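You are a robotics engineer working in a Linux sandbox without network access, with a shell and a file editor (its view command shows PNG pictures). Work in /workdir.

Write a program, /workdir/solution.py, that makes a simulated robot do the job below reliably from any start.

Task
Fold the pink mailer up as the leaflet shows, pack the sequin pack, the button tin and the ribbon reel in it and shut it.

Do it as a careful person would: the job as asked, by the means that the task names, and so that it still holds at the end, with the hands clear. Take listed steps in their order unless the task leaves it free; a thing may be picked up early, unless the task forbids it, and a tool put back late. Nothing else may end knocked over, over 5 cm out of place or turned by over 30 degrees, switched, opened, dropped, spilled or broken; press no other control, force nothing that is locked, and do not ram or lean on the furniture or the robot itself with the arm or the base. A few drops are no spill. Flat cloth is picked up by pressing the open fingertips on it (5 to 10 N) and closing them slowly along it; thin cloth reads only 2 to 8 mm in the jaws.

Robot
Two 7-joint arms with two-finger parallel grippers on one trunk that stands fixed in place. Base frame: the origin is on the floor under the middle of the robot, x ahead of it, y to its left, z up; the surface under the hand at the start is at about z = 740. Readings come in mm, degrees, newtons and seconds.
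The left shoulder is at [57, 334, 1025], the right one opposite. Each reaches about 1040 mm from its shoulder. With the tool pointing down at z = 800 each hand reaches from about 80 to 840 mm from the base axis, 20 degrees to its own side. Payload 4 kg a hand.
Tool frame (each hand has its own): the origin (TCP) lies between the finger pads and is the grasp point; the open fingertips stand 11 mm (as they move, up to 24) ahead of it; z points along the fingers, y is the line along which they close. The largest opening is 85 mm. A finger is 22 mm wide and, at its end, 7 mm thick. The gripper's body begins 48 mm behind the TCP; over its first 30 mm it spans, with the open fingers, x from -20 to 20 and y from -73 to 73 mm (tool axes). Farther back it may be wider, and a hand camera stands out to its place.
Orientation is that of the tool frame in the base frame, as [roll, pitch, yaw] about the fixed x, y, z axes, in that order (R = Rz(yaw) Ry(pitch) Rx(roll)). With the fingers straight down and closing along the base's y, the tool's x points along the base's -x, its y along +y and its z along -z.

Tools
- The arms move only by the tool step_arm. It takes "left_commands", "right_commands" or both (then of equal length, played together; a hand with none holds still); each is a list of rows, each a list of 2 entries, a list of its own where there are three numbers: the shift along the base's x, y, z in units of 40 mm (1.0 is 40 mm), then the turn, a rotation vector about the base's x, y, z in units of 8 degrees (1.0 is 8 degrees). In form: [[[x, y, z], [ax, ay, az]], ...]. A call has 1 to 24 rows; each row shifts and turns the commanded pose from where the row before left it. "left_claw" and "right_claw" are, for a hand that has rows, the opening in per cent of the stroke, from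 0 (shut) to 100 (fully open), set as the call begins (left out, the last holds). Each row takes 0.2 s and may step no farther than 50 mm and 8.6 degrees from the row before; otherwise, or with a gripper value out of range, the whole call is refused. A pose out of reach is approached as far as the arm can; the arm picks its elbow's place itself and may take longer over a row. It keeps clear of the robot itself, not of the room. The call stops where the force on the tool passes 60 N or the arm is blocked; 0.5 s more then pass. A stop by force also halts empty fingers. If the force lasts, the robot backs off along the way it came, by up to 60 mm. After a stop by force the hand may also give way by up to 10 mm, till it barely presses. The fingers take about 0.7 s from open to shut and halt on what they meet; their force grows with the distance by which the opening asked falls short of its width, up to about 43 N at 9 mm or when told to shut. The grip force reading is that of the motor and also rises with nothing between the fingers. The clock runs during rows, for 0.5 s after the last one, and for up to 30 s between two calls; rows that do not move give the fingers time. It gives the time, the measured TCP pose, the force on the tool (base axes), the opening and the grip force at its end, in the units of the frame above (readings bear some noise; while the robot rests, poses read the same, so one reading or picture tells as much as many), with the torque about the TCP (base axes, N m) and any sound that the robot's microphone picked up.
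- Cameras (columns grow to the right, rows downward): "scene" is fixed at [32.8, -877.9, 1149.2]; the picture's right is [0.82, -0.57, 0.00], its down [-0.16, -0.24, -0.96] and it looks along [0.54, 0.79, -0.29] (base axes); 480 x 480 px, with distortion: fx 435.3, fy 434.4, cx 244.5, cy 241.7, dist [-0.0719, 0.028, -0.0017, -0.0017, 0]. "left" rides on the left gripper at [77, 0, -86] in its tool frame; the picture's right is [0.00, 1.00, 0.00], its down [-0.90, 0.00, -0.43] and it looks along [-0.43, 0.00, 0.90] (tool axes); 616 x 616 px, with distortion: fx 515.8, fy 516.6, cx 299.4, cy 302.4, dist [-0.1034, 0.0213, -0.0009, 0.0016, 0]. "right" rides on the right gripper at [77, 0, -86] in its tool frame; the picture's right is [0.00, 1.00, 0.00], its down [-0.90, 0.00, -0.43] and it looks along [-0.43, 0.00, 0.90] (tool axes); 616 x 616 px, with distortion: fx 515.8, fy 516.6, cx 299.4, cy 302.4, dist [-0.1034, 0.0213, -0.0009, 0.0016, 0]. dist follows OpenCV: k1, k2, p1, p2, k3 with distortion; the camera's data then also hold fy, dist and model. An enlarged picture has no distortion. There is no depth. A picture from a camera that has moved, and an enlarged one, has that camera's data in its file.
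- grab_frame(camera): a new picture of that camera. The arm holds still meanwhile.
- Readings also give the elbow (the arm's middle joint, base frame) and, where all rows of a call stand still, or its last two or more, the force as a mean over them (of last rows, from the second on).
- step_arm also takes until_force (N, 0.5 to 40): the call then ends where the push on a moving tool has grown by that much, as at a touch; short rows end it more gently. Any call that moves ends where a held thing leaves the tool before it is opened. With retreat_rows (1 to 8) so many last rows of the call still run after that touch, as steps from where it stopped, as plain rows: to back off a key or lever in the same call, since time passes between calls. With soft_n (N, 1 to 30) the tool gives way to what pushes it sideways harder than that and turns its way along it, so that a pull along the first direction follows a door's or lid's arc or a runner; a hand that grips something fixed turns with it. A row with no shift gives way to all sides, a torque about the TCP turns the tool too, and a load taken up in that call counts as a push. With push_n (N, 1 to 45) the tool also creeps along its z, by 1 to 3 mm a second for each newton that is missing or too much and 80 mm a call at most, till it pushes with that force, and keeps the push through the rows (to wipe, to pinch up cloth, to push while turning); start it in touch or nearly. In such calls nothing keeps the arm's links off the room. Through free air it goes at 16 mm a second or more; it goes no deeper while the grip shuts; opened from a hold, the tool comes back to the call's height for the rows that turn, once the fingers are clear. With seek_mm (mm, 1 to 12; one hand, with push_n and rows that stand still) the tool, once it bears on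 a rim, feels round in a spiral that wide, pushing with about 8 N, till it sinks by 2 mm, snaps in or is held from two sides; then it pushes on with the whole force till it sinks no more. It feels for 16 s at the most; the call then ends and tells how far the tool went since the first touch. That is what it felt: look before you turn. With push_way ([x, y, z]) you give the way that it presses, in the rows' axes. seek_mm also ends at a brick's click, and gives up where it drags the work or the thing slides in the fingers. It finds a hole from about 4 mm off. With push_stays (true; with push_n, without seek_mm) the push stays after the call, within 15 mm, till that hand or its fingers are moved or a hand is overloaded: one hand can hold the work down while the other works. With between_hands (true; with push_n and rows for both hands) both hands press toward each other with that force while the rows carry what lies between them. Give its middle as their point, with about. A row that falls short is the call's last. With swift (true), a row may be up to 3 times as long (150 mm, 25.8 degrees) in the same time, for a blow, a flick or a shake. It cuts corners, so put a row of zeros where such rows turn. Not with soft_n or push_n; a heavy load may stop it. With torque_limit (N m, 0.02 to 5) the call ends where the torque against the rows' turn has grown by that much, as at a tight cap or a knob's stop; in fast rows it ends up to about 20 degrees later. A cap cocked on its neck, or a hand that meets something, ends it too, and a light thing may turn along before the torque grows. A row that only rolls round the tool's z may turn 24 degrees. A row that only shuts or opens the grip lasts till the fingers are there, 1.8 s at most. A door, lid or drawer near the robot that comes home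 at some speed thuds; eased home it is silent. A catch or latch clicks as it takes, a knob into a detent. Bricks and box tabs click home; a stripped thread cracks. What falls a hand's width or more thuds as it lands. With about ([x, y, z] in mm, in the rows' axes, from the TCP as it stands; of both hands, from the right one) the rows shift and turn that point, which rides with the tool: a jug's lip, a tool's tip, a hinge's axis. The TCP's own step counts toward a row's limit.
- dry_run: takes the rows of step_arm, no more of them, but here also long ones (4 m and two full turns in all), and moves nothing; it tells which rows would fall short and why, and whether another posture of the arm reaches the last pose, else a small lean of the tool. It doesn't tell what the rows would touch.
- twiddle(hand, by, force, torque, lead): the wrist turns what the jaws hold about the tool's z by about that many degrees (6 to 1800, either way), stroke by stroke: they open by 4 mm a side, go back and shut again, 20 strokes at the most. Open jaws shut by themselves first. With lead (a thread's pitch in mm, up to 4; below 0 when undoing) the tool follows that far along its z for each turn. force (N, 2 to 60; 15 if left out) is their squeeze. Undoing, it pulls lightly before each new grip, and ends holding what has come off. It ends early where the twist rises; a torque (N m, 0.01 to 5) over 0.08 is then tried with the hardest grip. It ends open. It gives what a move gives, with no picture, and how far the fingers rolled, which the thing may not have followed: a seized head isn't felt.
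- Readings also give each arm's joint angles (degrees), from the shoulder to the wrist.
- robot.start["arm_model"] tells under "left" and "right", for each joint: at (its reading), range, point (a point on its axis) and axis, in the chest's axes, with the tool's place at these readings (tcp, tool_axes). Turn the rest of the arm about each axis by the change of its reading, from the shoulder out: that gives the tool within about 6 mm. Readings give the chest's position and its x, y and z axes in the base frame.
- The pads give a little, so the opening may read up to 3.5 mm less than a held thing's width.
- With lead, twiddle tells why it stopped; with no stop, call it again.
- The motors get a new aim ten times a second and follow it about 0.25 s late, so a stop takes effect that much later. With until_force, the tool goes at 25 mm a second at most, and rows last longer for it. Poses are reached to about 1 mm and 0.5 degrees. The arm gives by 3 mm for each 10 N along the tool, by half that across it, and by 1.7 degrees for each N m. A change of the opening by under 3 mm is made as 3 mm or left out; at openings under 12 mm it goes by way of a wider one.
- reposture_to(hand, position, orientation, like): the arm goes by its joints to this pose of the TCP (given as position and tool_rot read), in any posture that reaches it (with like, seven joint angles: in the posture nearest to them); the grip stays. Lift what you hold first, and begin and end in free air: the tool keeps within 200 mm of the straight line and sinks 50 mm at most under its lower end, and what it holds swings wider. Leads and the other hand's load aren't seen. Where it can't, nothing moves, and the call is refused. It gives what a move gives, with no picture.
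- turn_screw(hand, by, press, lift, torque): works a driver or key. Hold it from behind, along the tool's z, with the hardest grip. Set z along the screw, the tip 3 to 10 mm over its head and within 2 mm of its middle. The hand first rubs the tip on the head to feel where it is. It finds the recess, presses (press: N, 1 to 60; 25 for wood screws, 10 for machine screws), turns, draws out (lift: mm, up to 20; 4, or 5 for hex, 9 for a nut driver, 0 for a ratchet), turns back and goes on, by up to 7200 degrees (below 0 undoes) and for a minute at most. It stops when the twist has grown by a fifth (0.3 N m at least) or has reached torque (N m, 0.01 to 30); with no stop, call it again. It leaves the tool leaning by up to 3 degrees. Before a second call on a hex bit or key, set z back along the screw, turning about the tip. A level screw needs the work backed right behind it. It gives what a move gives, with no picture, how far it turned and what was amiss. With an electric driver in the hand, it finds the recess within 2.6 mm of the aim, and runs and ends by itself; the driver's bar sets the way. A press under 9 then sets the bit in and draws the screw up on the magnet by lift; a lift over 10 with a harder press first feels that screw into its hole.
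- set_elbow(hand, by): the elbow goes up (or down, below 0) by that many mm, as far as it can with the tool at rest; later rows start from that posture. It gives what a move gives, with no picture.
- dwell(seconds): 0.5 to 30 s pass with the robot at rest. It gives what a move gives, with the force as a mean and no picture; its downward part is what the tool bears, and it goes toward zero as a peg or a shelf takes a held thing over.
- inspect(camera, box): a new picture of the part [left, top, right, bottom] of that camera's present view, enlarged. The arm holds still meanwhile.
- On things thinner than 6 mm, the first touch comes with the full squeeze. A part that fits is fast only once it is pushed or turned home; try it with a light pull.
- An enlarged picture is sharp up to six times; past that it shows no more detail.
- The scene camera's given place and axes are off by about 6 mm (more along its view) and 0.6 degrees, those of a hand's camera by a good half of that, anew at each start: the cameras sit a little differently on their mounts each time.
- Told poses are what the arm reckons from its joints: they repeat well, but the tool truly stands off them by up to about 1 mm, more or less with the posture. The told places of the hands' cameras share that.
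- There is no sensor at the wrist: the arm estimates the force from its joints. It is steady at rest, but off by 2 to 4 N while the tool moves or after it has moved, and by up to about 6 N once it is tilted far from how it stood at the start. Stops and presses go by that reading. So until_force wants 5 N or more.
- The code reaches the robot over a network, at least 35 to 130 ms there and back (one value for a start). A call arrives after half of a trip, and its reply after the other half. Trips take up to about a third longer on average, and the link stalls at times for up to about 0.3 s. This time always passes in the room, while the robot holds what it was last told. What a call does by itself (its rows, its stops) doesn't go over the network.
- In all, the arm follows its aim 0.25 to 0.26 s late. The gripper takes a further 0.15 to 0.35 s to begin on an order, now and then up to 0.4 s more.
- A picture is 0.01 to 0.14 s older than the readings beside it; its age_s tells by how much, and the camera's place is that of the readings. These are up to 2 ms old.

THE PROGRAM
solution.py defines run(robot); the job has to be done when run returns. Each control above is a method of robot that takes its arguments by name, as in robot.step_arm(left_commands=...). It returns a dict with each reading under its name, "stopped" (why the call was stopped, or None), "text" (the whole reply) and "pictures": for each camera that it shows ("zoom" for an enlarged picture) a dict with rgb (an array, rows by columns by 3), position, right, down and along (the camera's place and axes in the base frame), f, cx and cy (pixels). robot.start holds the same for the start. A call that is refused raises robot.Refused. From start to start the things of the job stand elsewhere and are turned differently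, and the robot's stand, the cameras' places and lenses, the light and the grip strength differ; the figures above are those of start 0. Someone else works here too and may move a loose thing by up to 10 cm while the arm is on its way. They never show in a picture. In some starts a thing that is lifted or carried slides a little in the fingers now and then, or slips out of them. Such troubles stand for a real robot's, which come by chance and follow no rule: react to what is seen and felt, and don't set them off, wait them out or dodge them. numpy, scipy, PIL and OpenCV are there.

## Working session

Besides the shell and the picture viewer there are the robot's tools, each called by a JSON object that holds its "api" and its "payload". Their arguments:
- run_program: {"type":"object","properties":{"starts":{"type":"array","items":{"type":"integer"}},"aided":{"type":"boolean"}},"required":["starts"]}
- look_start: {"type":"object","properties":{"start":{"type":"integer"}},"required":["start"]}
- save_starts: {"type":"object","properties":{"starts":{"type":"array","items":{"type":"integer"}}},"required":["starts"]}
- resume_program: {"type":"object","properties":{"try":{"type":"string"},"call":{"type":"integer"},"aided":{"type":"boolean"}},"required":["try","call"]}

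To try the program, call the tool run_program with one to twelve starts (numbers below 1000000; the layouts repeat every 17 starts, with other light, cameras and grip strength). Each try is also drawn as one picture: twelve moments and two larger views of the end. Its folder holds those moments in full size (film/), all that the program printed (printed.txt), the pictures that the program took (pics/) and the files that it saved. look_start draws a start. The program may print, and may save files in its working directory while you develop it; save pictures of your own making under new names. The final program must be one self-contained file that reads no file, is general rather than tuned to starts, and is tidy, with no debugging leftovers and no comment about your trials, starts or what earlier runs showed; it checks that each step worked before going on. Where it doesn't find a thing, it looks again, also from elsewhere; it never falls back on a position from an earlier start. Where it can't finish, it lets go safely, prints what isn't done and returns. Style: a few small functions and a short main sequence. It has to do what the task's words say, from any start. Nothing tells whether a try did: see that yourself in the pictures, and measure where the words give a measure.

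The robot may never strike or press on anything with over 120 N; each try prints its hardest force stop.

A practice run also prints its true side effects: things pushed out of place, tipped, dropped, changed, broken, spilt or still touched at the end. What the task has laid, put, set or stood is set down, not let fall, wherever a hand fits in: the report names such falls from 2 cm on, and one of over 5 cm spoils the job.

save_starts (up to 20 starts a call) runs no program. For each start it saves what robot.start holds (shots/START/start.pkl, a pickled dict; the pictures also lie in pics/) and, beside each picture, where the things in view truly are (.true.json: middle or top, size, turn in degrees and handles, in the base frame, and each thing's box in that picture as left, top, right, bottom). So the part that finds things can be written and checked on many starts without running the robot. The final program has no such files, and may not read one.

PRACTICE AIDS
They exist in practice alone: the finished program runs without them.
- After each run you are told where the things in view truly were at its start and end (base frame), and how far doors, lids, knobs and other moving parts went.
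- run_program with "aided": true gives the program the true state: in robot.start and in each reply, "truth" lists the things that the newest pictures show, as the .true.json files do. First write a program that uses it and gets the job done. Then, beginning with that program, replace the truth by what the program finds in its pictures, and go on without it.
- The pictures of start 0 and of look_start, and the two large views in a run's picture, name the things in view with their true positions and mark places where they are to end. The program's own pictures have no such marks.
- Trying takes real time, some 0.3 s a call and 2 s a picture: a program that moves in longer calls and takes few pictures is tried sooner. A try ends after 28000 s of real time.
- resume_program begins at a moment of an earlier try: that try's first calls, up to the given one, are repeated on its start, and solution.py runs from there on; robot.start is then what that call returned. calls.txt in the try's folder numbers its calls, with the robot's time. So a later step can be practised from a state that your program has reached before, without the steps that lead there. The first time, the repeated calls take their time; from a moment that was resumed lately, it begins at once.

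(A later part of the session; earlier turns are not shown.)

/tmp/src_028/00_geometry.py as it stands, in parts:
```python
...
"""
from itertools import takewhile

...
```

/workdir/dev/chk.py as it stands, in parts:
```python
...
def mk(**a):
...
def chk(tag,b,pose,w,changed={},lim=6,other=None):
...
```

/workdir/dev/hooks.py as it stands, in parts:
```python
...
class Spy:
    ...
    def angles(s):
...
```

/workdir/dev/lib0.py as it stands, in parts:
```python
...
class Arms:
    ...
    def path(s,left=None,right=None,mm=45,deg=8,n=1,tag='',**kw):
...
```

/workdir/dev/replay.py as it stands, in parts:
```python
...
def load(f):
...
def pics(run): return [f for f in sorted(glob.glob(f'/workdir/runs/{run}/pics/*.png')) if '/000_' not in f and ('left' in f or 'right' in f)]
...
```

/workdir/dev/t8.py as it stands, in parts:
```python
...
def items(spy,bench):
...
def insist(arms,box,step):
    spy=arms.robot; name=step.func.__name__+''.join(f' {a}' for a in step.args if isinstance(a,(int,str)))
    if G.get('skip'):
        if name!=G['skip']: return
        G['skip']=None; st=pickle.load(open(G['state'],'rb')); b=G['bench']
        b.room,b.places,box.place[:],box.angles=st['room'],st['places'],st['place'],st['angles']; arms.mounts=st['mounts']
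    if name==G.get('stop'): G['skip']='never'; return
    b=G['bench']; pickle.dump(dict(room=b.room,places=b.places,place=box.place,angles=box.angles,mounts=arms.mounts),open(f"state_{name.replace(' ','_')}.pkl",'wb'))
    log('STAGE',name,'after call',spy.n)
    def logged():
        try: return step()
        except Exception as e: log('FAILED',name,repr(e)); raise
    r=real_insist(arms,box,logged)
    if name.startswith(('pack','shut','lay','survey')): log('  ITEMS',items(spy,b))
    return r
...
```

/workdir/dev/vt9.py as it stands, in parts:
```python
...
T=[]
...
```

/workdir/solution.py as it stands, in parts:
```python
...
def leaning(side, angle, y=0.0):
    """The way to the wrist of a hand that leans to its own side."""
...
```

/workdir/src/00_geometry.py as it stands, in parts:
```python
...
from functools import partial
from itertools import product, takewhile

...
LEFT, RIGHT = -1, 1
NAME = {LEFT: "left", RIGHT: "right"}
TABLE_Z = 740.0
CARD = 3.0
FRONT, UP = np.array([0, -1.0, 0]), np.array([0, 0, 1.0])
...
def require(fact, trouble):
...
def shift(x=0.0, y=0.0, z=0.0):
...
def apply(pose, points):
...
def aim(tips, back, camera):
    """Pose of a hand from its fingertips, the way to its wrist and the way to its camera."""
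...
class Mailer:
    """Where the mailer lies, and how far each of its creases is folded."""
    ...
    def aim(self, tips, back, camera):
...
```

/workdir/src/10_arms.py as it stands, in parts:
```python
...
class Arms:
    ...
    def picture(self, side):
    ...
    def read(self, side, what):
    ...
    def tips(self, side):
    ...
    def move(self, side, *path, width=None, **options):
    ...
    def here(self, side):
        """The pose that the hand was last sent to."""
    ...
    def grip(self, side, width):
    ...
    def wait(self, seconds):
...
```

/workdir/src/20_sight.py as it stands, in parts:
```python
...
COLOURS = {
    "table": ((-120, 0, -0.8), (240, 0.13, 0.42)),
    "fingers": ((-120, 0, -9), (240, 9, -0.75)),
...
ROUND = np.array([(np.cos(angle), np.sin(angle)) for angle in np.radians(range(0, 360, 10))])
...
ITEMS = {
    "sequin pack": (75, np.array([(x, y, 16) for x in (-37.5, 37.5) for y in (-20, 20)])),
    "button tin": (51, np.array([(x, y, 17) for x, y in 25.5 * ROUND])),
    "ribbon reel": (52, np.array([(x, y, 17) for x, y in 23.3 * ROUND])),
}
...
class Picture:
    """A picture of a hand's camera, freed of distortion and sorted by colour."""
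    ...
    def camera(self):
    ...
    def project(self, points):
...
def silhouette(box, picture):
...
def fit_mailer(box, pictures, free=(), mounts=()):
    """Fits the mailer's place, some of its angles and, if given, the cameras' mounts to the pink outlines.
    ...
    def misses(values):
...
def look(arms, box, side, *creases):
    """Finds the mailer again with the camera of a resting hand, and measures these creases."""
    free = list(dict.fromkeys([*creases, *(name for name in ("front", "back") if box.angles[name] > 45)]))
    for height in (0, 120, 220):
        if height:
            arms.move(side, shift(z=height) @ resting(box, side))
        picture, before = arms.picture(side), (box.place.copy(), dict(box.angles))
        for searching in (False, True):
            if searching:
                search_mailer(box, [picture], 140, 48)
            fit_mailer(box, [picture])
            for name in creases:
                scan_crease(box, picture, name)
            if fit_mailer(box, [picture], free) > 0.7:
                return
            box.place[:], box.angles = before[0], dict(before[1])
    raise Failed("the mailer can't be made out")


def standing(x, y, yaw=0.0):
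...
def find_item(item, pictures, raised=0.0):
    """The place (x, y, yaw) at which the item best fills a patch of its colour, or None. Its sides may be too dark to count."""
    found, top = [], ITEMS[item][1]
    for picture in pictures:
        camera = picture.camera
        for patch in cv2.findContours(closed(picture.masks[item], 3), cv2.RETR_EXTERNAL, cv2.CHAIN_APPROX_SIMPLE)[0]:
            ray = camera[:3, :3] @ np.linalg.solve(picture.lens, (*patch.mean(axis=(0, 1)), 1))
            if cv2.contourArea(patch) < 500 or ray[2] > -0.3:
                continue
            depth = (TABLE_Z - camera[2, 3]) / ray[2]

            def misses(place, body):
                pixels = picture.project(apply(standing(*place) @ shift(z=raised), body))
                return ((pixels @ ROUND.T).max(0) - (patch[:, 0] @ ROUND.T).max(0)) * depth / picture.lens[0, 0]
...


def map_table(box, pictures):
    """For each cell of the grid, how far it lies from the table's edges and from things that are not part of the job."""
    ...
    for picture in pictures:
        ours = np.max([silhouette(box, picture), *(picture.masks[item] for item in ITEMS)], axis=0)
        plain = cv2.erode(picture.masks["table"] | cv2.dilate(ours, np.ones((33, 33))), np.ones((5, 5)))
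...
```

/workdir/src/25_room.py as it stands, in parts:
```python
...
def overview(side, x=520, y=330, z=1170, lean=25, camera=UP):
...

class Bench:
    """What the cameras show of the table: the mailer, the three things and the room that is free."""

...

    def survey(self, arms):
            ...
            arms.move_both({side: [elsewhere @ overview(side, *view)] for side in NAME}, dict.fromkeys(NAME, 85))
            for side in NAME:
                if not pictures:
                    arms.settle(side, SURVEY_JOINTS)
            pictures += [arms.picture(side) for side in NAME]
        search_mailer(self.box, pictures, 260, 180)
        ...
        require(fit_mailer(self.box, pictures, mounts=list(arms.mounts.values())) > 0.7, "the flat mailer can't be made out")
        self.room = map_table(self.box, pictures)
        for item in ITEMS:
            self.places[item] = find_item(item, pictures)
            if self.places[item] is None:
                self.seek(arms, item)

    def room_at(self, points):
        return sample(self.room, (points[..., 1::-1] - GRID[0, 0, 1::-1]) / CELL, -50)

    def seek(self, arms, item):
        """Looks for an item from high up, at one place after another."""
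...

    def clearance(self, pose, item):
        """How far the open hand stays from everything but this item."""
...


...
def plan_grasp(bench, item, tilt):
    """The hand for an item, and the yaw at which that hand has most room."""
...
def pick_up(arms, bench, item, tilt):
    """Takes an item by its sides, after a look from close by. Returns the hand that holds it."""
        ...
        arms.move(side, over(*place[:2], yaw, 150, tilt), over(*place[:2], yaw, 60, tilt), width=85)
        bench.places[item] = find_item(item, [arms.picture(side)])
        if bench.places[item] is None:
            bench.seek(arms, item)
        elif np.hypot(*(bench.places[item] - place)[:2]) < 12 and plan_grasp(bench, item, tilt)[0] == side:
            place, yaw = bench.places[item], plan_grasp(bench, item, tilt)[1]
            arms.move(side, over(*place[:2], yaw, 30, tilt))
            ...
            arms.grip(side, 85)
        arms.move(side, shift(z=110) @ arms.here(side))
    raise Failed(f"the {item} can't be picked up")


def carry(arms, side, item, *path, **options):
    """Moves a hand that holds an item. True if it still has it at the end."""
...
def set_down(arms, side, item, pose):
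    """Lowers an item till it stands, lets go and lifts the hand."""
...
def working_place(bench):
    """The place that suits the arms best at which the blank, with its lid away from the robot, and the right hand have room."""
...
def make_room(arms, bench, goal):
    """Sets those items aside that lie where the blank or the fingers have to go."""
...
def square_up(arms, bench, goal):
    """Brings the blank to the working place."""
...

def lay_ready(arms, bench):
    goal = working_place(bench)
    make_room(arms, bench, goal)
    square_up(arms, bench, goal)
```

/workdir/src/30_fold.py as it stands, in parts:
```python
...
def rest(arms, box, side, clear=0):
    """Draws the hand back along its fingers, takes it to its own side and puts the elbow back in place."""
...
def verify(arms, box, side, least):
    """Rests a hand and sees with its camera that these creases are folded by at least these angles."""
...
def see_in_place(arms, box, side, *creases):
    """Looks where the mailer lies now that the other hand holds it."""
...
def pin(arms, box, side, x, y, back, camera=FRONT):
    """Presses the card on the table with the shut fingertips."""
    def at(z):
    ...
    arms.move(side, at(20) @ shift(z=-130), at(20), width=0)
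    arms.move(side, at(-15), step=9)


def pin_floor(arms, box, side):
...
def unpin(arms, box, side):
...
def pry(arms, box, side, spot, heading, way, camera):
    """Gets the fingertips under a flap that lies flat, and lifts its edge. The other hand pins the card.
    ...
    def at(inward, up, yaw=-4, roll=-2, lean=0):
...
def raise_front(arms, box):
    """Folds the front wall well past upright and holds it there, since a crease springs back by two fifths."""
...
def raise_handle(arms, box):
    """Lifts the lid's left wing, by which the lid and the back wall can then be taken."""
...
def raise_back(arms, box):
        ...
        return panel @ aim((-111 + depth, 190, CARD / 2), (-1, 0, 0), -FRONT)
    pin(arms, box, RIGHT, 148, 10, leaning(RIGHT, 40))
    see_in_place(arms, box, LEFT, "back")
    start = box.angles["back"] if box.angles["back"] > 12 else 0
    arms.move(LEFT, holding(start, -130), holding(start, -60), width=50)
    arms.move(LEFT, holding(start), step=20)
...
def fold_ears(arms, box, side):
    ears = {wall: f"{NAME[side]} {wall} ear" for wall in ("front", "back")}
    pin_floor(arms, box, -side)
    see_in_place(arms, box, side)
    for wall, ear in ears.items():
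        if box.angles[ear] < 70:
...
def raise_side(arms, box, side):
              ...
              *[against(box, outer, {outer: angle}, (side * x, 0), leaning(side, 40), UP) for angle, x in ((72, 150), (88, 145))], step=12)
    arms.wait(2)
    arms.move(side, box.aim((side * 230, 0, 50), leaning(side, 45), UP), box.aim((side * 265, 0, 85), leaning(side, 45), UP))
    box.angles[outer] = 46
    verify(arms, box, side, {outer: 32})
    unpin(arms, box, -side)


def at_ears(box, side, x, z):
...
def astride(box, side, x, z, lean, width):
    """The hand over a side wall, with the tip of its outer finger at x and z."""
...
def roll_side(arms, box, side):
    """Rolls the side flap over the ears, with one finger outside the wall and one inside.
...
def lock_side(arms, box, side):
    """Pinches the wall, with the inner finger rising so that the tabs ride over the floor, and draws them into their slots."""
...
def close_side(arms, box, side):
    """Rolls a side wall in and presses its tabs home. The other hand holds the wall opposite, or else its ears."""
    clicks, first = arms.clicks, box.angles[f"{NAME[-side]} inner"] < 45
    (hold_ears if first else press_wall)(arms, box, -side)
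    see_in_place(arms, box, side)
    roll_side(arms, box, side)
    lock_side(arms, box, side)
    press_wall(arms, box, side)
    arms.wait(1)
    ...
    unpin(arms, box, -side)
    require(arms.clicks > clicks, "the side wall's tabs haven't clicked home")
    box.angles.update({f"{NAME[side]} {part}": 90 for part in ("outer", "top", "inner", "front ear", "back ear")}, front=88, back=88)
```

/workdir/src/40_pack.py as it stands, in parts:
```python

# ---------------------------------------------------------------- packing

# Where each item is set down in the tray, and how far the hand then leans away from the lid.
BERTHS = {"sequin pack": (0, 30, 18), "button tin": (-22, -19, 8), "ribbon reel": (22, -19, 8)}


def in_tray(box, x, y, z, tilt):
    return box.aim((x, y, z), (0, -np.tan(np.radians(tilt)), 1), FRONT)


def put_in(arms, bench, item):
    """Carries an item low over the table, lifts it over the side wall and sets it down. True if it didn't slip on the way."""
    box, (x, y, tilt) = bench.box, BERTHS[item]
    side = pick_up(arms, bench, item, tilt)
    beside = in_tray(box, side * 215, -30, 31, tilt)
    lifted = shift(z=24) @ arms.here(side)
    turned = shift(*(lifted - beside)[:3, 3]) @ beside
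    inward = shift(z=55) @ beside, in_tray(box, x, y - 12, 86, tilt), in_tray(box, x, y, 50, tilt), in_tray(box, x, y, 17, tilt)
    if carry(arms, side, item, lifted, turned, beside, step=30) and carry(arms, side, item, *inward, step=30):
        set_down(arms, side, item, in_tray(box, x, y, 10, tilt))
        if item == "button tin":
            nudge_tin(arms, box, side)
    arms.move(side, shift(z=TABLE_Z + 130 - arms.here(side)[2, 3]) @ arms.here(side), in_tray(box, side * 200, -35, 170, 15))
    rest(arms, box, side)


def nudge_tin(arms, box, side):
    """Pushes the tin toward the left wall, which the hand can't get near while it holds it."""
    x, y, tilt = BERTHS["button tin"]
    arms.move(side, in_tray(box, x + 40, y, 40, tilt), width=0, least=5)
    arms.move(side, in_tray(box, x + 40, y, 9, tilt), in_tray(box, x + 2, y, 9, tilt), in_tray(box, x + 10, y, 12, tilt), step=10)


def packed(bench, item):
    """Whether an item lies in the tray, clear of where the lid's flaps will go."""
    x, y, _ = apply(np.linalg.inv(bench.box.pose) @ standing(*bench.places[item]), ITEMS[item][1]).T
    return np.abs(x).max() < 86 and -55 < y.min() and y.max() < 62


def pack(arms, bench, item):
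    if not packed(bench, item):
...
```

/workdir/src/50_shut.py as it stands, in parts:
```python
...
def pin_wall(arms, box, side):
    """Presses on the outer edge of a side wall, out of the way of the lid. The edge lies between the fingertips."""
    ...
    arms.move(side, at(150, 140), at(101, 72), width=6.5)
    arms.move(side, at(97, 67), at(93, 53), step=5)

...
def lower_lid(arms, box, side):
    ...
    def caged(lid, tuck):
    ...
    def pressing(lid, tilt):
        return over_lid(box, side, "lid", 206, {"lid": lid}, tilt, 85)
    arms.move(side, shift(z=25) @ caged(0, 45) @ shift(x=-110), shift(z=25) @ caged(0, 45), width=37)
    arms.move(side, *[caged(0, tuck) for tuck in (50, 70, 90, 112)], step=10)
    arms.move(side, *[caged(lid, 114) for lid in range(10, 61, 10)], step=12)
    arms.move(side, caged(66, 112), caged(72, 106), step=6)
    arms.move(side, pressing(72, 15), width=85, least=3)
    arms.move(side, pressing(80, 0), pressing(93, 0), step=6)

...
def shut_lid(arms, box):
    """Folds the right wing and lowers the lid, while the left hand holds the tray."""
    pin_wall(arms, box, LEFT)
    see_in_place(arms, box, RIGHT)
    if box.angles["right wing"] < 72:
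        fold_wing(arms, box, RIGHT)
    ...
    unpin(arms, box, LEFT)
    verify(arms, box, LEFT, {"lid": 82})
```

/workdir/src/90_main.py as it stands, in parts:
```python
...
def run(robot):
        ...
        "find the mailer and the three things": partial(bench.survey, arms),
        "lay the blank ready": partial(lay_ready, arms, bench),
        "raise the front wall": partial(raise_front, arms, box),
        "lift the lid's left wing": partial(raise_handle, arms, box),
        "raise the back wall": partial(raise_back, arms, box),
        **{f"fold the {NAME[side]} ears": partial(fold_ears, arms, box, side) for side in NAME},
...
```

```bash
cd /workdir && python3 - <<'E'
p='/workdir/src/20_sight.py'; s=open(p).read()
old=s[s.index('            def misses(place, body):'):s.index('def map_table')]
s=s.replace(old,'''            def misses(guess):
                body = np.vstack([top, top * (1, 1, np.clip(guess[3] / 10, 0, 1))])
                pixels = picture.project(apply(standing(*guess[:3]) @ shift(z=raised), body))
                return ((pixels @ ROUND.T).max(0) - (patch[:, 0] @ ROUND.T).max(0)) * depth / picture.lens[0, 0]
            for yaw in (0, 60, 120):
                fit = least_squares(misses, (*(camera[:2, 3] + depth * ray[:2]), yaw, 5), loss="soft_l1", max_nfev=30)
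                found.append((np.abs(fit.fun).mean(), *fit.x[:3]))
    return np.array(min(found)[1:]) if found and min(found)[0] < 3 else None


''')
s=s.replace('''or None. Its sides may be too dark to count."""''','''or None.

    The patch shows the item's top and as much of its sides as is not in shade.
    """''')
s=s.replace('fit_mailer(box, [picture], free) > 0.7','fit_mailer(box, [picture], free) > 0.65')
open(p,'w').write(s)
p='/workdir/src/00_geometry.py'; s=open(p).read(); s=s.replace('from itertools import product, takewhile','from itertools import takewhile'); open(p,'w').write(s)
E
python3 dev/vt9.py; cat > dev/vt11.py <<'E'
# survey + pick-up pictures of recorded runs: items against the truth of the first look
exec(open('/workdir/dev/replay.py').read())
import pickle,os,re
for run in sorted(glob.glob('/workdir/runs/03*_start*'))[int(sys.argv[1]):]:
    if not os.path.exists(run+'/state_lay_ready.pkl'): continue
    st=pickle.load(open(run+'/state_lay_ready.pkl','rb')); fs=pics(os.path.basename(run))
    s=int(run.split('start')[-1]); T={t['name']:t for f in glob.glob(f'/workdir/shots/{s%17}/pics/*.true.json') for t in (lambda j:j if isinstance(j,list) else j['things'])(json.load(open(f)))}
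    P=[Picture(load(f),st['mounts'][LEFT if 'left' in f else RIGHT]) for f in fs[:7]]
    o=[]
    for it in ITEMS:
        if it not in T: continue
        es=[find_item(it,x) for x in (P[:6],*[[p] for p in P])]
        o.append(it[:3]+' '+' '.join('-' if e is None else f"{np.hypot(*(e[:2]-T[it]['centre'][:2])):.0f}"+(f"/{(e[2]-T[it]['yaw']+90)%180-90:.0f}" if it[0]=='s' else '') for e in es))
    box=Mailer(*st['place']); r=map_table(box,P[:6])
    print(os.path.basename(run),' | '.join(o),'room diff',((r>0)&(st['room']<-10)).sum(),((r<0)&(st['room']>10)).sum())
E
python3 dev/vt11.py 0
```

```text
('button tin', False, 'left') 2 none 2 []
('button tin', True, 'left') 15 none 5 [4. 3. 3. 2. 2. 1. 1. 1. 1. 1.]
('button tin', True, 'right') 10 none 0 [6. 6. 5. 5. 4. 4. 3. 3. 2. 1.]
('ribbon reel', False, 'left') 4 none 2 [1. 1.]
('ribbon reel', True, 'left') 10 none 2 [7. 6. 4. 4. 1. 1. 1. 0.]
('ribbon reel', True, 'right') 5 none 0 [7. 7. 5. 2. 2.]
('sequin pack', False, 'left') 1 none 0 [0.]
('sequin pack', False, 'right') 9 none 6 [4. 3. 2.]
('sequin pack', True, 'left') 20 none 5 [5. 4. 4. 4. 4. 3. 3. 3. 3. 2. 1. 1.]
('sequin pack', True, 'right') 15 none 2 [4. 3. 3. 3. 3. 3. 2. 2. 2. 2. 1. 1.]
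24
030_start0 seq 1/-1 1/-1 - 1/-1 - - - 2/-0 | but 2 - 2 - 3 - 3 - | rib 1 - 1 - 1 1 2 - room diff 1386 0
030_start10 seq 1/-1 1/-1 - 1/-0 - - - 0/-0 | but 1 - - - 1 - - - | rib 2 - 3 - 2 - - - room diff 2924 0
030_start2 seq 1/-0 - - 1/-0 - - - - | but 1 - 2 - 1 - - - | rib 1 - 2 - 1 3 2 - room diff 1977 0
030_start3 seq 1/0 5/3 - 1/0 - - - 1/-0 | but 1 - 2 - 1 - - - | rib 0 - 0 - 0 1 - - room diff 1703 0
030_start6 seq 3/0 - - 3/0 - - - 1/0 | but 1 - 1 - 3 - - - | rib 3 - 2 - 3 - - - room diff 1584 0
031_start0 seq 1/-1 1/-1 - 1/-1 - - - 2/-1 | but 2 - 2 - 3 - 3 - | rib 1 - 1 - 1 1 2 - room diff 1386 0
031_start10 seq 1/-1 1/-1 - 1/-1 - - - 0/-0 | but 2 - - - 2 - - - | rib 2 - 3 - 2 - - - room diff 2777 0
031_start3 seq 1/0 5/3 - 1/0 - - - 2/-0 | but 1 - 2 - 1 - - - | rib 0 - 0 - 0 1 - - room diff 1616 0
031_start5 seq 3/-1 1/-1 - 3/-1 - - - 3/-0 | but 1 - 1 - 1 - - - | rib 1 - 1 - 1 - 1 - room diff 1945 0
031_start6 seq 3/0 - - 3/0 - - - 2/0 | but 1 - 1 - 3 - - - | rib 3 - 2 - 3 4 - - room diff 1517 0
031_start9 seq 2/-1 2/-1 - 2/-1 - - - 3/-1 | but 1 - 1 - 3 13 3 - | rib 2 - 1 - 2 - 2 - room diff 753 0
```

```bash
cd /workdir && cat > /tmp/v.py <<'E'
exec(open('/workdir/dev/replay.py').read())
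import pickle,os
T=[]
for run in ('031_start0','031_start10','031_start5','030_start2'):
    st=pickle.load(open(f'/workdir/runs/{run}/state_lay_ready.pkl','rb')); fs=pics(run)
    P=[Picture(load(f),st['mounts'][LEFT if 'left' in f else RIGHT]) for f in fs[:6]]
    r=map_table(Mailer(*st['place']),P)
    T.append(np.uint8(np.dstack([r>0,(r>0)&(st['room']>0),st['room']>0])*255)[::-1,::-1])
    f=fs[3]; im=cv2.undistort(cv2.imread(f),P[3].lens,np.array(load(f)['dist'],float)); im[P[3].masks['table']>0]//=2; im[P[3].masks['sequin pack']>0]=(0,255,255); im[P[3].masks['button tin']>0]=(255,0,0); im[P[3].masks['ribbon reel']>0]=(255,0,255)
    T[-1]=np.vstack([T[-1],cv2.resize(im,(300,300))])
cv2.imwrite('/tmp/a.png',np.hstack(T))
E
python3 /tmp/v.py
```

```text
(no output)
```

View /tmp/a.png

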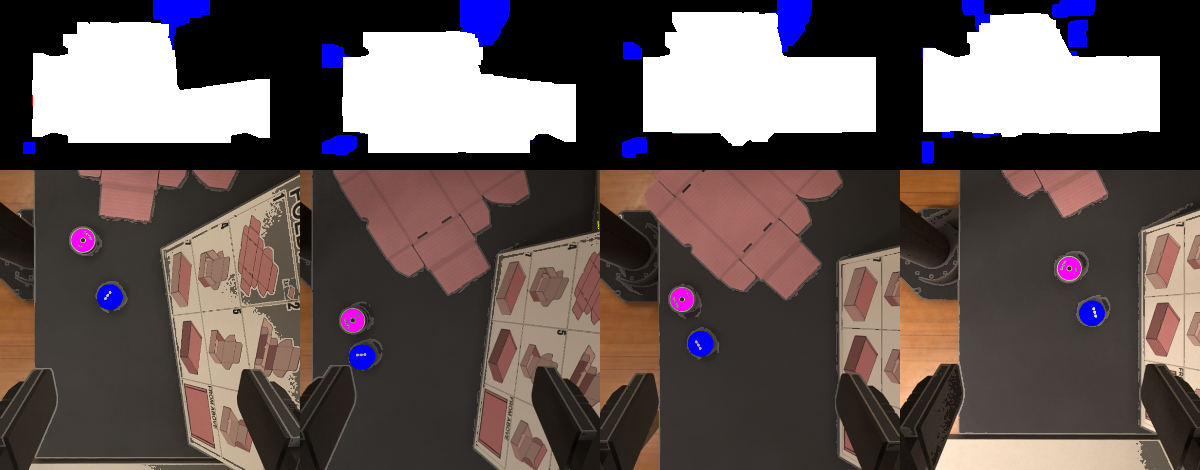

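```bash
cd /workdir && python3 - <<'E'
p='/workdir/src/20_sight.py'; s=open(p).read()
s=s.replace('"table": ((-120, 0, -0.8), (240, 0.13, 0.42)),','"table": ((-120, 0, -0.8), (240, 0.11, 0.42)),')
s=s.replace('''ours = np.max([silhouette(box, picture), *(picture.masks[item] for item in ITEMS)], axis=0)''','''ours = cv2.medianBlur(np.max([silhouette(box, picture), *(picture.masks[item] for item in ITEMS)], axis=0), 15)''')
open(p,'w').write(s)
E
python3 dev/vt11.py 0 | sed 's/ seq.*room/ room/' | tr '\n' ';'; python3 /tmp/v.py
```

```text
030_start0 room diff 678 0;030_start10 room diff 2364 0;030_start2 room diff 881 0;030_start3 room diff 23 0;030_start6 room diff 0 0;031_start0 room diff 678 0;031_start10 room diff 2216 0;031_start3 room diff 23 0;031_start5 room diff 788 0;031_start6 room diff 0 0;031_start9 room diff 0 0;
```

View /tmp/a.png

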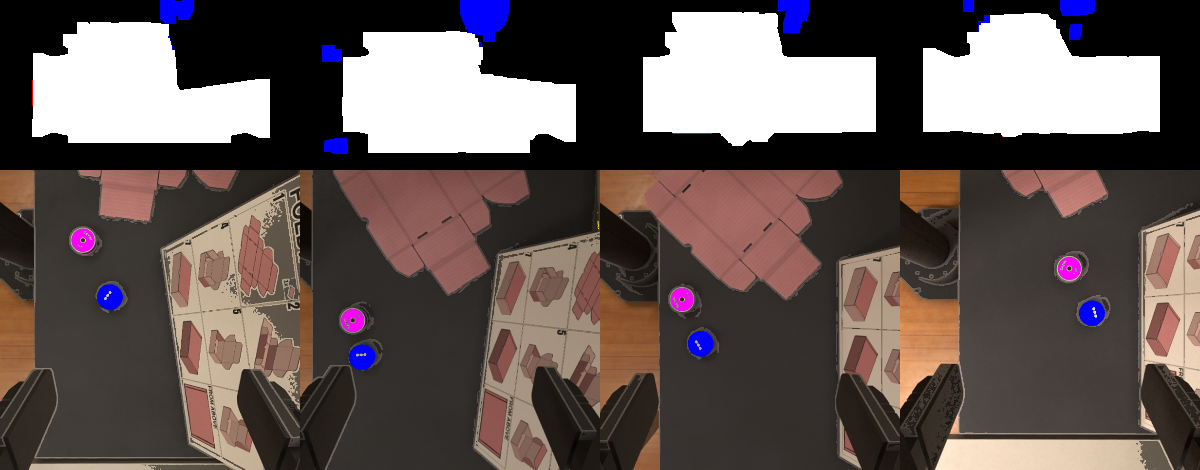

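```bash
cd /workdir && python3 - <<'E'
p='/workdir/src/20_sight.py'; s=open(p).read()
s=s.replace('def map_table(box, pictures):','def map_table(box, places, pictures):')
s=s.replace('''        ours = cv2.medianBlur(np.max([silhouette(box, picture), *(picture.masks[item] for item in ITEMS)], axis=0), 15)
''','''        ours = silhouette(box, picture)
        for item, place in places.items():
            body = np.vstack([ITEMS[item][1], ITEMS[item][1] * (1, 1, 0)])
            cv2.fillConvexPoly(ours, cv2.convexHull(np.int32(picture.project(apply(standing(*place), body)))), 1)
''')
s=s.replace('(240, 0.11, 0.42)','(240, 0.12, 0.42)')
open(p,'w').write(s)
p='/workdir/src/25_room.py'; s=open(p).read()
old=s[s.index('        self.room = map_table'):s.index('    def room_at')]
s=s.replace(old,'''        for item in ITEMS:
            self.find(arms, item, pictures)
        self.room = map_table(self.box, self.places, pictures)

''')
old=s[s.index('    def seek(self'):s.index('    def clearance')]
s=s.replace(old,'''    def find(self, arms, item, pictures=()):
        """Finds an item in these pictures, or else from high up, at one place after another."""
        place = find_item(item, pictures)
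        for side, (x, y) in product(NAME, ((520, 330), (400, 130), (600, 130), (400, 480))):
            if place is None:
                arms.move(side, shift(z=max(1050 - arms.here(side)[2, 3], 0)) @ arms.here(side), overview(side, x, y), width=85)
                place = find_item(item, [arms.picture(side)])
                arms.move(side, overview(side))
        require(place is not None, f"the {item} can't be found")
        self.places[item] = place

''')
open(p,'w').write(s)
p='/workdir/src/00_geometry.py'; s=open(p).read(); s=s.replace('from itertools import takewhile','from itertools import product, takewhile'); open(p,'w').write(s)
E
sed -i 's/map_table(box,P\[:6\])/map_table(box,st["places"],P[:6])/' dev/vt11.py; python3 dev/vt11.py 0 | sed 's/ seq.*room/ room/' | tr '\n' ';'; cat dev/chk.py | cut -c1-200; cat dev/t6.py | cut -c1-200; cat dev/leaf.py | cut -c1-200
```

```text
030_start0 room diff 24 0;030_start10 room diff 16 0;030_start2 room diff 63 0;030_start3 room diff 0 0;030_start6 room diff 0 0;031_start0 room diff 24 0;031_start10 room diff 15 0;031_start3 room diff 0 0;031_start5 room diff 1 0;031_start6 room diff 0 0;031_start9 room diff 0 0;import sys,glob; sys.path.insert(0,'/workdir/dev'); import geo, numpy as np
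exec(''.join(open(f).read() for f in sorted(glob.glob('/workdir/src/[0-8]*.py'))))
def sh(n): return {'front':'F','back':'B','lid':'lid','tuck':'tuck','floor':'floor'}.get(n) or n[0].upper()+''.join(w[0] for w in n.split()[1:])
def mk(**a):
    b=Mailer(0,0,0); inv={sh(n):n for n in PANELS}
    for k,v in a.items(): b.angles[inv[k]]=v
    return b
def H(pose,w):
    t=shift(z=-TABLE_Z)@pose@shift(z=-tip_reach(w)); return t[:3,3],t[:3,:3],w
def chk(tag,b,pose,w,changed={},lim=6,other=None):
    ang={sh(n):v for n,v in {**b.angles,**changed}.items()}
    best={}
    for k,n,d in geo.clear(*H(pose,w),ang,lim):
        key=(k.rstrip('+-').replace('fing','pad'),n); best[key]=min(best.get(key,99),d)
    print(tag,np.round(pose[:3,3]-[0,0,740]),' '.join(f'{k}/{n}:{d:.0f}' for (k,n),d in best.items()),'' if other is None else f'gap {geo.gap(H(pose,w),other):.0f}')
def look(*a): pass
def require(*a): pass
def run(robot):
    spy,arms,box=begin(robot)
    for s in NAME: rest(arms,box,s,0)
    raise_front(arms,box); raise_handle(arms,box); raise_back(arms,box)
    for s in NAME: fold_ears(arms,box,s)
    for s in (RIGHT,LEFT): raise_side(arms,box,s); close_side(arms,box,s)
    fold_lid_left(arms,box); shut_lid(arms,box)
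"""offline: leaflet clearance of a whole run, for all layouts"""
import sys,os,glob,pickle,numpy as np; sys.path.insert(0,'/workdir/dev'); import geo,fake
from layouts import truth
def leaflets():
    L={}
    for s in range(17):
        T=truth(s); f=f'/workdir/runs/027_start{s}/survey.pkl'
        if os.path.exists(f): T.update(pickle.load(open(f,'rb'))['truth'])
        if 'leaflet' in T: L[s]=(*T['leaflet']['centre'][:2],T['leaflet']['yaw'])
    for s,(x,y,a) in {6:(591,-121,-90),9:(691,-59,-80),4:(750,-158,-90),2:(735,-121,-90),13:(717,-207,-95)}.items():
        r=np.radians(a); L.setdefault(s,(x+210*np.cos(r)-96*np.sin(r),y+210*np.sin(r)+96*np.cos(r),a))
    return dict(sorted(L.items()))
def dist(P,l):
    r=np.radians(l[2]); q=P-[l[0],l[1],740]; u=q[:,0]*np.cos(r)+q[:,1]*np.sin(r); v=-q[:,0]*np.sin(r)+q[:,1]*np.cos(r)
    a=np.abs(u)-210; b=np.maximum((np.abs(v)-96.5)*0.94+q[:,2]*0.342,q[:,2]-265)
    return np.where((a>0)|(b>0),np.hypot(np.maximum(a,0),np.maximum(b,0)),np.maximum(a,b))
def points(st,h):
    p,R,w=st[h]; return np.vstack(list(geo.hand(w).values()))[::12]@R.T+p
if __name__=='__main__':
  L=leaflets(); os.makedirs('/tmp/off',exist_ok=True); os.chdir('/tmp/off')
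  for place in eval(sys.argv[1]):
    g={}; exec(compile(open('/workdir/solution.py').read(),'solution','exec'),g)
    if len(place)>3: g['SHUT']=place[3]
    r=fake.Fake(15,place[:3]); r.gaps=False
    init=g['Spy'].__init__
    def quiet(s,robot): init(s,robot); s.quiet=True; s.zoom=lambda *a,**k:None
    g['Spy'].__init__=quiet
    g['run'](r); print('==',place,'time',round(r.t))
    import re; notes={}
    for l in open('log.txt'):
        for k,v in re.findall(r'((?:left|right) \w+)=(-?\d+)',l):
            key=l.split()[1]+':'+k[0]+k.split()[1]; notes[key]=(max if 'SHORT' in k or 'fast' in k else min)(notes.get(key,int(v)),int(v))
    print('  ',' '.join(f'{k}={v}' for k,v in notes.items()))
    best={}
    for st in r.trace[12:]:
        if 'right' in st['moving']:
            P=points(st,'right')
            for s,l in L.items():
                d=dist(P,l).min()
                if d<best.get(s,(60,))[0]: best[s]=(d,st['fn'])
    print('  ',' '.join(f'{s}:{d:.0f}({fn})' for s,(d,fn) in sorted(best.items())))
    if len(sys.argv)>2:
        l=L[int(sys.argv[2])]; print(l)
        for st in r.trace[12:]:
            p,R,w=st['right']; d={k:dist(v@R.T+p,l) for k,v in geo.hand(w).items()}; k=min(d,key=lambda k:d[k].min())
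            if d[k].min()<22 and 'right' in st['moving']: print(st['fn'],p.round(),k,round(d[k].min()),(geo.hand(w)[k]@R.T+p)[d[k].argmin()].round())
```

```bash
cd /workdir && python3 - <<'E'
def edit(p,*pairs):
    s=open(p).read()
    for a,b in pairs:
        assert s.count(a)==1,(p,a,s.count(a)); s=s.replace(a,b)
    open(p,'w').write(s)
edit('src/25_room.py',
('''        bench.places[item] = find_item(item, [arms.picture(side)])
        if bench.places[item] is None:
            bench.seek(arms, item)
        elif np.hypot(*(bench.places[item] - place)[:2]) < 12 and plan_grasp(bench, item, tilt)[0] == side:
''','''        near = arms.here(side)
        bench.find(arms, item, [arms.picture(side)])
        if np.allclose(arms.here(side), near) and np.hypot(*(bench.places[item] - place)[:2]) < 12 and plan_grasp(bench, item, tilt)[0] == side:
'''),
('''            else:
                bench.seek(arms, item)
            arms.move(side, shift(z=120) @ arms.here(side), width=85)''','''            else:
                bench.find(arms, item)
            rise(arms, side)'''),
('''        arms.move(side, shift(z=110) @ arms.here(side))
    raise''','''        rise(arms, side)
    raise'''),
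('''                arms.move(side, shift(z=max(1050 - arms.here(side)[2, 3], 0)) @ arms.here(side), overview(side, x, y), width=85)
''','''                rise(arms, side, 260)
                arms.move(side, overview(side, x, y))
'''),
('''class Bench:''','''def rise(arms, side, height=140):
    """Takes a hand straight up, if it is lower than this, and opens it."""
    arms.move(side, shift(z=max(TABLE_Z + height - arms.here(side)[2, 3], 0)) @ arms.here(side))
    arms.move(side, arms.here(side), width=85)


class Bench:'''),
('''    def find(self, arms, item, pictures=()):
        """Finds an item in these pictures, or else from high up, at one place after another."""
        place = find_item(item, pictures)''','''    def find(self, arms, item, pictures=(), raised=0.0):
        """Finds an item in these pictures, or else from high up, at one place after another."""
        place = find_item(item, pictures, raised)'''),
('''                place = find_item(item, [arms.picture(side)])
''','''                place = find_item(item, [arms.picture(side)], raised)
'''))
edit('src/30_fold.py',
('arms.move(side, at(-15), step=9)','arms.move(side, at(-11), step=8)'),
('''    pin_floor(arms, box, -side)
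    see_in_place(arms, box, side)
    pry(arms, box, side, (side * 228.5, 0)''','''    pin_floor(arms, box, -side)
    see_in_place(arms, box, side, outer)
    pry(arms, box, side, (side * 228.5, 0)'''),
('''    verify(arms, box, side, {outer: 32})
    unpin(arms, box, -side)
''','''    verify(arms, box, side, {outer: 32})
    unpin(arms, box, -side)
    arms.clicks = 0
'''),
('''    arms.wait(2)
    arms.move(side, astride(box, side, 100, 11, 0, 10), width=30, least=5)
    arms.move(side, astride(box, side, 100, 95, 0, 10))
''','''    arms.wait(2)
    arms.move(side, arms.tips(side), least=2)
    arms.grip(side, 30)
    arms.move(side, shift(z=85) @ arms.here(side))
'''),
('''    clicks, first = arms.clicks, box.angles[f"{NAME[-side]} inner"] < 45
    (hold_ears if first else press_wall)(arms, box, -side)
    see_in_place(arms, box, side)
    roll_side(arms, box, side)
    lock_side(arms, box, side)
''','''    wall, first = [f"{NAME[side]} {part}" for part in ("outer", "top", "inner")], box.angles[f"{NAME[-side]} inner"] < 45
    look(arms, box, side, *wall)
    (hold_ears if first else press_wall)(arms, box, -side)
    see_in_place(arms, box, side)
    if box.angles[wall[0]] < 80:
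        box.angles.update(dict.fromkeys(wall, 90))
        roll_side(arms, box, side)
        lock_side(arms, box, side)
'''),
('require(arms.clicks > clicks,','require(arms.clicks,'))
edit('src/50_shut.py',
('at(97, 67), at(93, 53), step=5)','at(97, 67), at(92, 49), step=5)'),
('''    arms.move(side, shift(z=25) @ caged(0, 45) @ shift(x=-110), shift(z=25) @ caged(0, 45), width=37)
    arms.move(side, *[caged(0, tuck) for tuck in (50, 70, 90, 112)], step=10)
    arms.move(side, *[caged(lid, 114) for lid in range(10, 61, 10)], step=12)
    arms.move(side, caged(66, 112), caged(72, 106), step=6)
    arms.move(side, pressing(72, 15), width=85, least=3)
''','''    start = box.angles["lid"]
    if start < 66:
        above = caged(start, 45) @ shift(z=-25)
        arms.move(side, above @ shift(x=-110), above, width=37)
        arms.move(side, *[caged(start, tuck) for tuck in (50, 70, 90, 112)], step=10)
        box.angles.update(lid=60, tuck=90)
        arms.move(side, *[caged(lid, 114) for lid in np.linspace(start, 60, 7)[1:]], step=12)
        arms.move(side, caged(66, 112), caged(72, 106), step=6)
    else:
        arms.move(side, shift(z=70) @ pressing(72, 15))
    arms.move(side, pressing(72, 15), width=85, least=3)
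'''),
('''    pin_wall(arms, box, LEFT)
    see_in_place(arms, box, RIGHT)
''','''    look(arms, box, RIGHT, "lid", "tuck")
    pin_wall(arms, box, LEFT)
    see_in_place(arms, box, RIGHT)
'''),
('{"lid": 82})','{"lid": 85, "tuck": 78})'))
s=open('src/40_pack.py').read()
s='''

# ---------------------------------------------------------------- packing

# Where each item is set down in the tray, and how far the hand then leans away from the lid.
BERTHS = {"sequin pack": (0, 30, 18), "button tin": (-22, -19, 8), "ribbon reel": (22, -21, 8)}
# The fingertips' strokes that push two of them on, to walls which the hand can't get near while it holds them.
NUDGES = {"sequin pack": ((0, -20), (0, 4)), "button tin": ((18, -19), (-20, -19))}


def in_tray(box, x, y, z, tilt):
    return box.aim((x, y, z), (0, -np.tan(np.radians(tilt)), 1), FRONT)


def put_in(arms, bench, item):
    """Carries an item low over the table, lifts it over the side wall and sets it down."""
    box, (x, y, tilt) = bench.box, BERTHS[item]
    side = pick_up(arms, bench, item, tilt)
    beside = in_tray(box, side * 215, -30, 31, tilt)
    lifted = shift(z=24) @ arms.here(side)
    turned = shift(*(lifted - beside)[:3, 3]) @ beside
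    inward = shift(z=55) @ beside, in_tray(box, x, y - 12, 86, tilt), in_tray(box, x, y, 50, tilt), in_tray(box, x, y, 17, tilt)
    if carry(arms, side, item, lifted, turned, beside, step=30) and carry(arms, side, item, *inward, step=30):
        set_down(arms, side, item, in_tray(box, x, y, 10, tilt))
        if item in NUDGES:
            start, end = NUDGES[item]
            arms.move(side, in_tray(box, *start, 40, 8), width=0, least=5)
            arms.move(side, *[in_tray(box, *spot, 9, 8) for spot in (start, end, np.add(start, end) / 2)], step=10, until_force=15)
    rise(arms, side)
    arms.move(side, in_tray(box, side * 200, -35, 170, 15))
    rest(arms, box, side)


def packed(bench, item):
    """Whether an item lies in the tray, clear of where the lid's flaps will go."""
    x, y, _ = apply(np.linalg.inv(bench.box.pose) @ standing(*bench.places[item]), ITEMS[item][1]).T
    return np.abs(x).max() < 87 and -56 < y.min() and y.max() < 66


def pack(arms, bench, item):
    if not packed(bench, item):
        put_in(arms, bench, item)
    look(arms, bench.box, LEFT)
    bench.find(arms, item, [arms.picture(side) for side in NAME], CARD)
    require(packed(bench, item), f"the {item} isn't in the tray")
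'''
open('src/40_pack.py','w').write(s)
E
grep -n "seek" src/*.py; cat > /tmp/c.py <<'E'
exec(open('/workdir/dev/chk.py').read())
b=mk(F=89,B=89,Lo=90,Lt=90,Li=90,Ro=90,Rt=90,Ri=90,Lfe=90,Lbe=90,Rfe=90,Rbe=90)
for tag,a,w in (('reel',(22,-21,10,8),60),('reel up',(22,-33,86,8),52),('n0',(0,-20,40,8),0),('n0',(0,-20,9,8),0),('n1',(0,4,9,8),0),('n1 up',(0,-8,140,8),85),('tin',(-1,-19,140,8),85),('pack',(0,30,10,18),83)):
    chk(tag,b,in_tray(b,*a),w,lim=14)
E
python3 /tmp/c.py
```

```text
reel [ 22. -21.  10.] pad/floor:5 link/F:10 link/Ro:12 link/Rt:6 link/Ri:5 link/Rfe:9 palm/F:14 
reel up [ 22. -33.  86.]  
n0 [  0. -20.  40.]  
n0 [  0. -20.   9.] pad/floor:4 link/F:11 
n1 [0. 4. 9.] pad/floor:4 
n1 up [  0.  -8. 140.]  
tin [ -1. -19. 140.]  
pack [ 0. 30. 10.] pad/floor:4 box/lid:6 cam/F:12 
```

```bash
cd /workdir && cat > dev/ed.py <<'E'
def edit(p,*pairs):
    p='/workdir/src/'+p; s=open(p).read()
    for a,b in pairs:
        assert s.count(a)==1,(p,a,s.count(a)); s=s.replace(a,b)
    open(p,'w').write(s)
E
python3 - <<'E'
exec(open('/workdir/dev/ed.py').read())
edit('30_fold.py',
('''    see_in_place(arms, box, RIGHT)
    pry(arms, box, RIGHT, (32''','''    see_in_place(arms, box, RIGHT, "front")
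    pry(arms, box, RIGHT, (32'''),
('''    pin(arms, box, RIGHT, 148, 10, leaning(RIGHT, 40))
    see_in_place(arms, box, LEFT, "back")
    start = box.angles["back"] if box.angles["back"] > 12 else 0
''','''    look(arms, box, LEFT, "back", "left wing")
    start = box.angles["back"] if box.angles["back"] > 12 else 0
    if not start and box.angles["left wing"] < 35:
        raise_handle(arms, box)
    pin(arms, box, RIGHT, 148, 10, leaning(RIGHT, 40))
    see_in_place(arms, box, LEFT)
'''),
('''    see_in_place(arms, box, side)
    for wall, ear''','''    see_in_place(arms, box, side, *ears.values())
    for wall, ear'''))
edit('40_pack.py',
('''    arms.move(side, in_tray(box, side * 200, -35, 170, 15))
    rest(arms, box, side)
''','''    arms.move(side, in_tray(box, side * 200, -35, 170, 15))
'''),
('''    look(arms, bench.box, LEFT)
''','''    for side in NAME:
        rest(arms, bench.box, side)
    look(arms, bench.box, LEFT)
'''))
edit('25_room.py',
('''        look(arms, bench.box, LEFT)
''','''        look(arms, bench.box, LEFT, "front")
'''),
('''def lay_ready(arms, bench):
    goal = working_place(bench)
    make_room(arms, bench, goal)
    square_up(arms, bench, goal)''','''def begin_folding(arms, bench):
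    goal = working_place(bench)
    make_room(arms, bench, goal)
    square_up(arms, bench, goal)
    raise_front(arms, bench.box)'''))
edit('90_main.py',
('''        "lay the blank ready": partial(lay_ready, arms, bench),
        "raise the front wall": partial(raise_front, arms, box),
        "lift the lid's left wing": partial(raise_handle, arms, box),
''','''        "lay the blank ready and raise the front wall": partial(begin_folding, arms, bench),
'''))
E
sed -i "s/'lay','survey'/'begin','survey'/" dev/t8.py
sed -i "s#run+'/state_lay_ready.pkl'#STATE(run)#g" dev/vt7.py dev/vt10.py dev/vt11.py
cat >> dev/replay.py <<'E'
def STATE(run): return ([*glob.glob(run+'/state_lay_ready.pkl'),run+'/state_begin_folding.pkl'])[0]
E
sed -i 's/raise_handle(arms,box); //' dev/t6.py; dev/build.sh dev/t6.py && timeout 500 python3 dev/leaf.py "[(470,120,-90)]" 2>&1 | tail; dev/build.sh dev/t8.py; python3 -m pyflakes solution.py 2>&1 | head
```

```text
== (470, 120, -90) time 482
   pry:rfast=29 roll_side:rj7=4 rest:lfast=25 roll_side:lj7=0 pin_wall:lj7=3 ease_off:lj7=7 rest:lj7=2
   0:12(sweep_ear) 3:52(sweep_ear) 6:25(sweep_ear)
python3.13: No module named pyflakes
```

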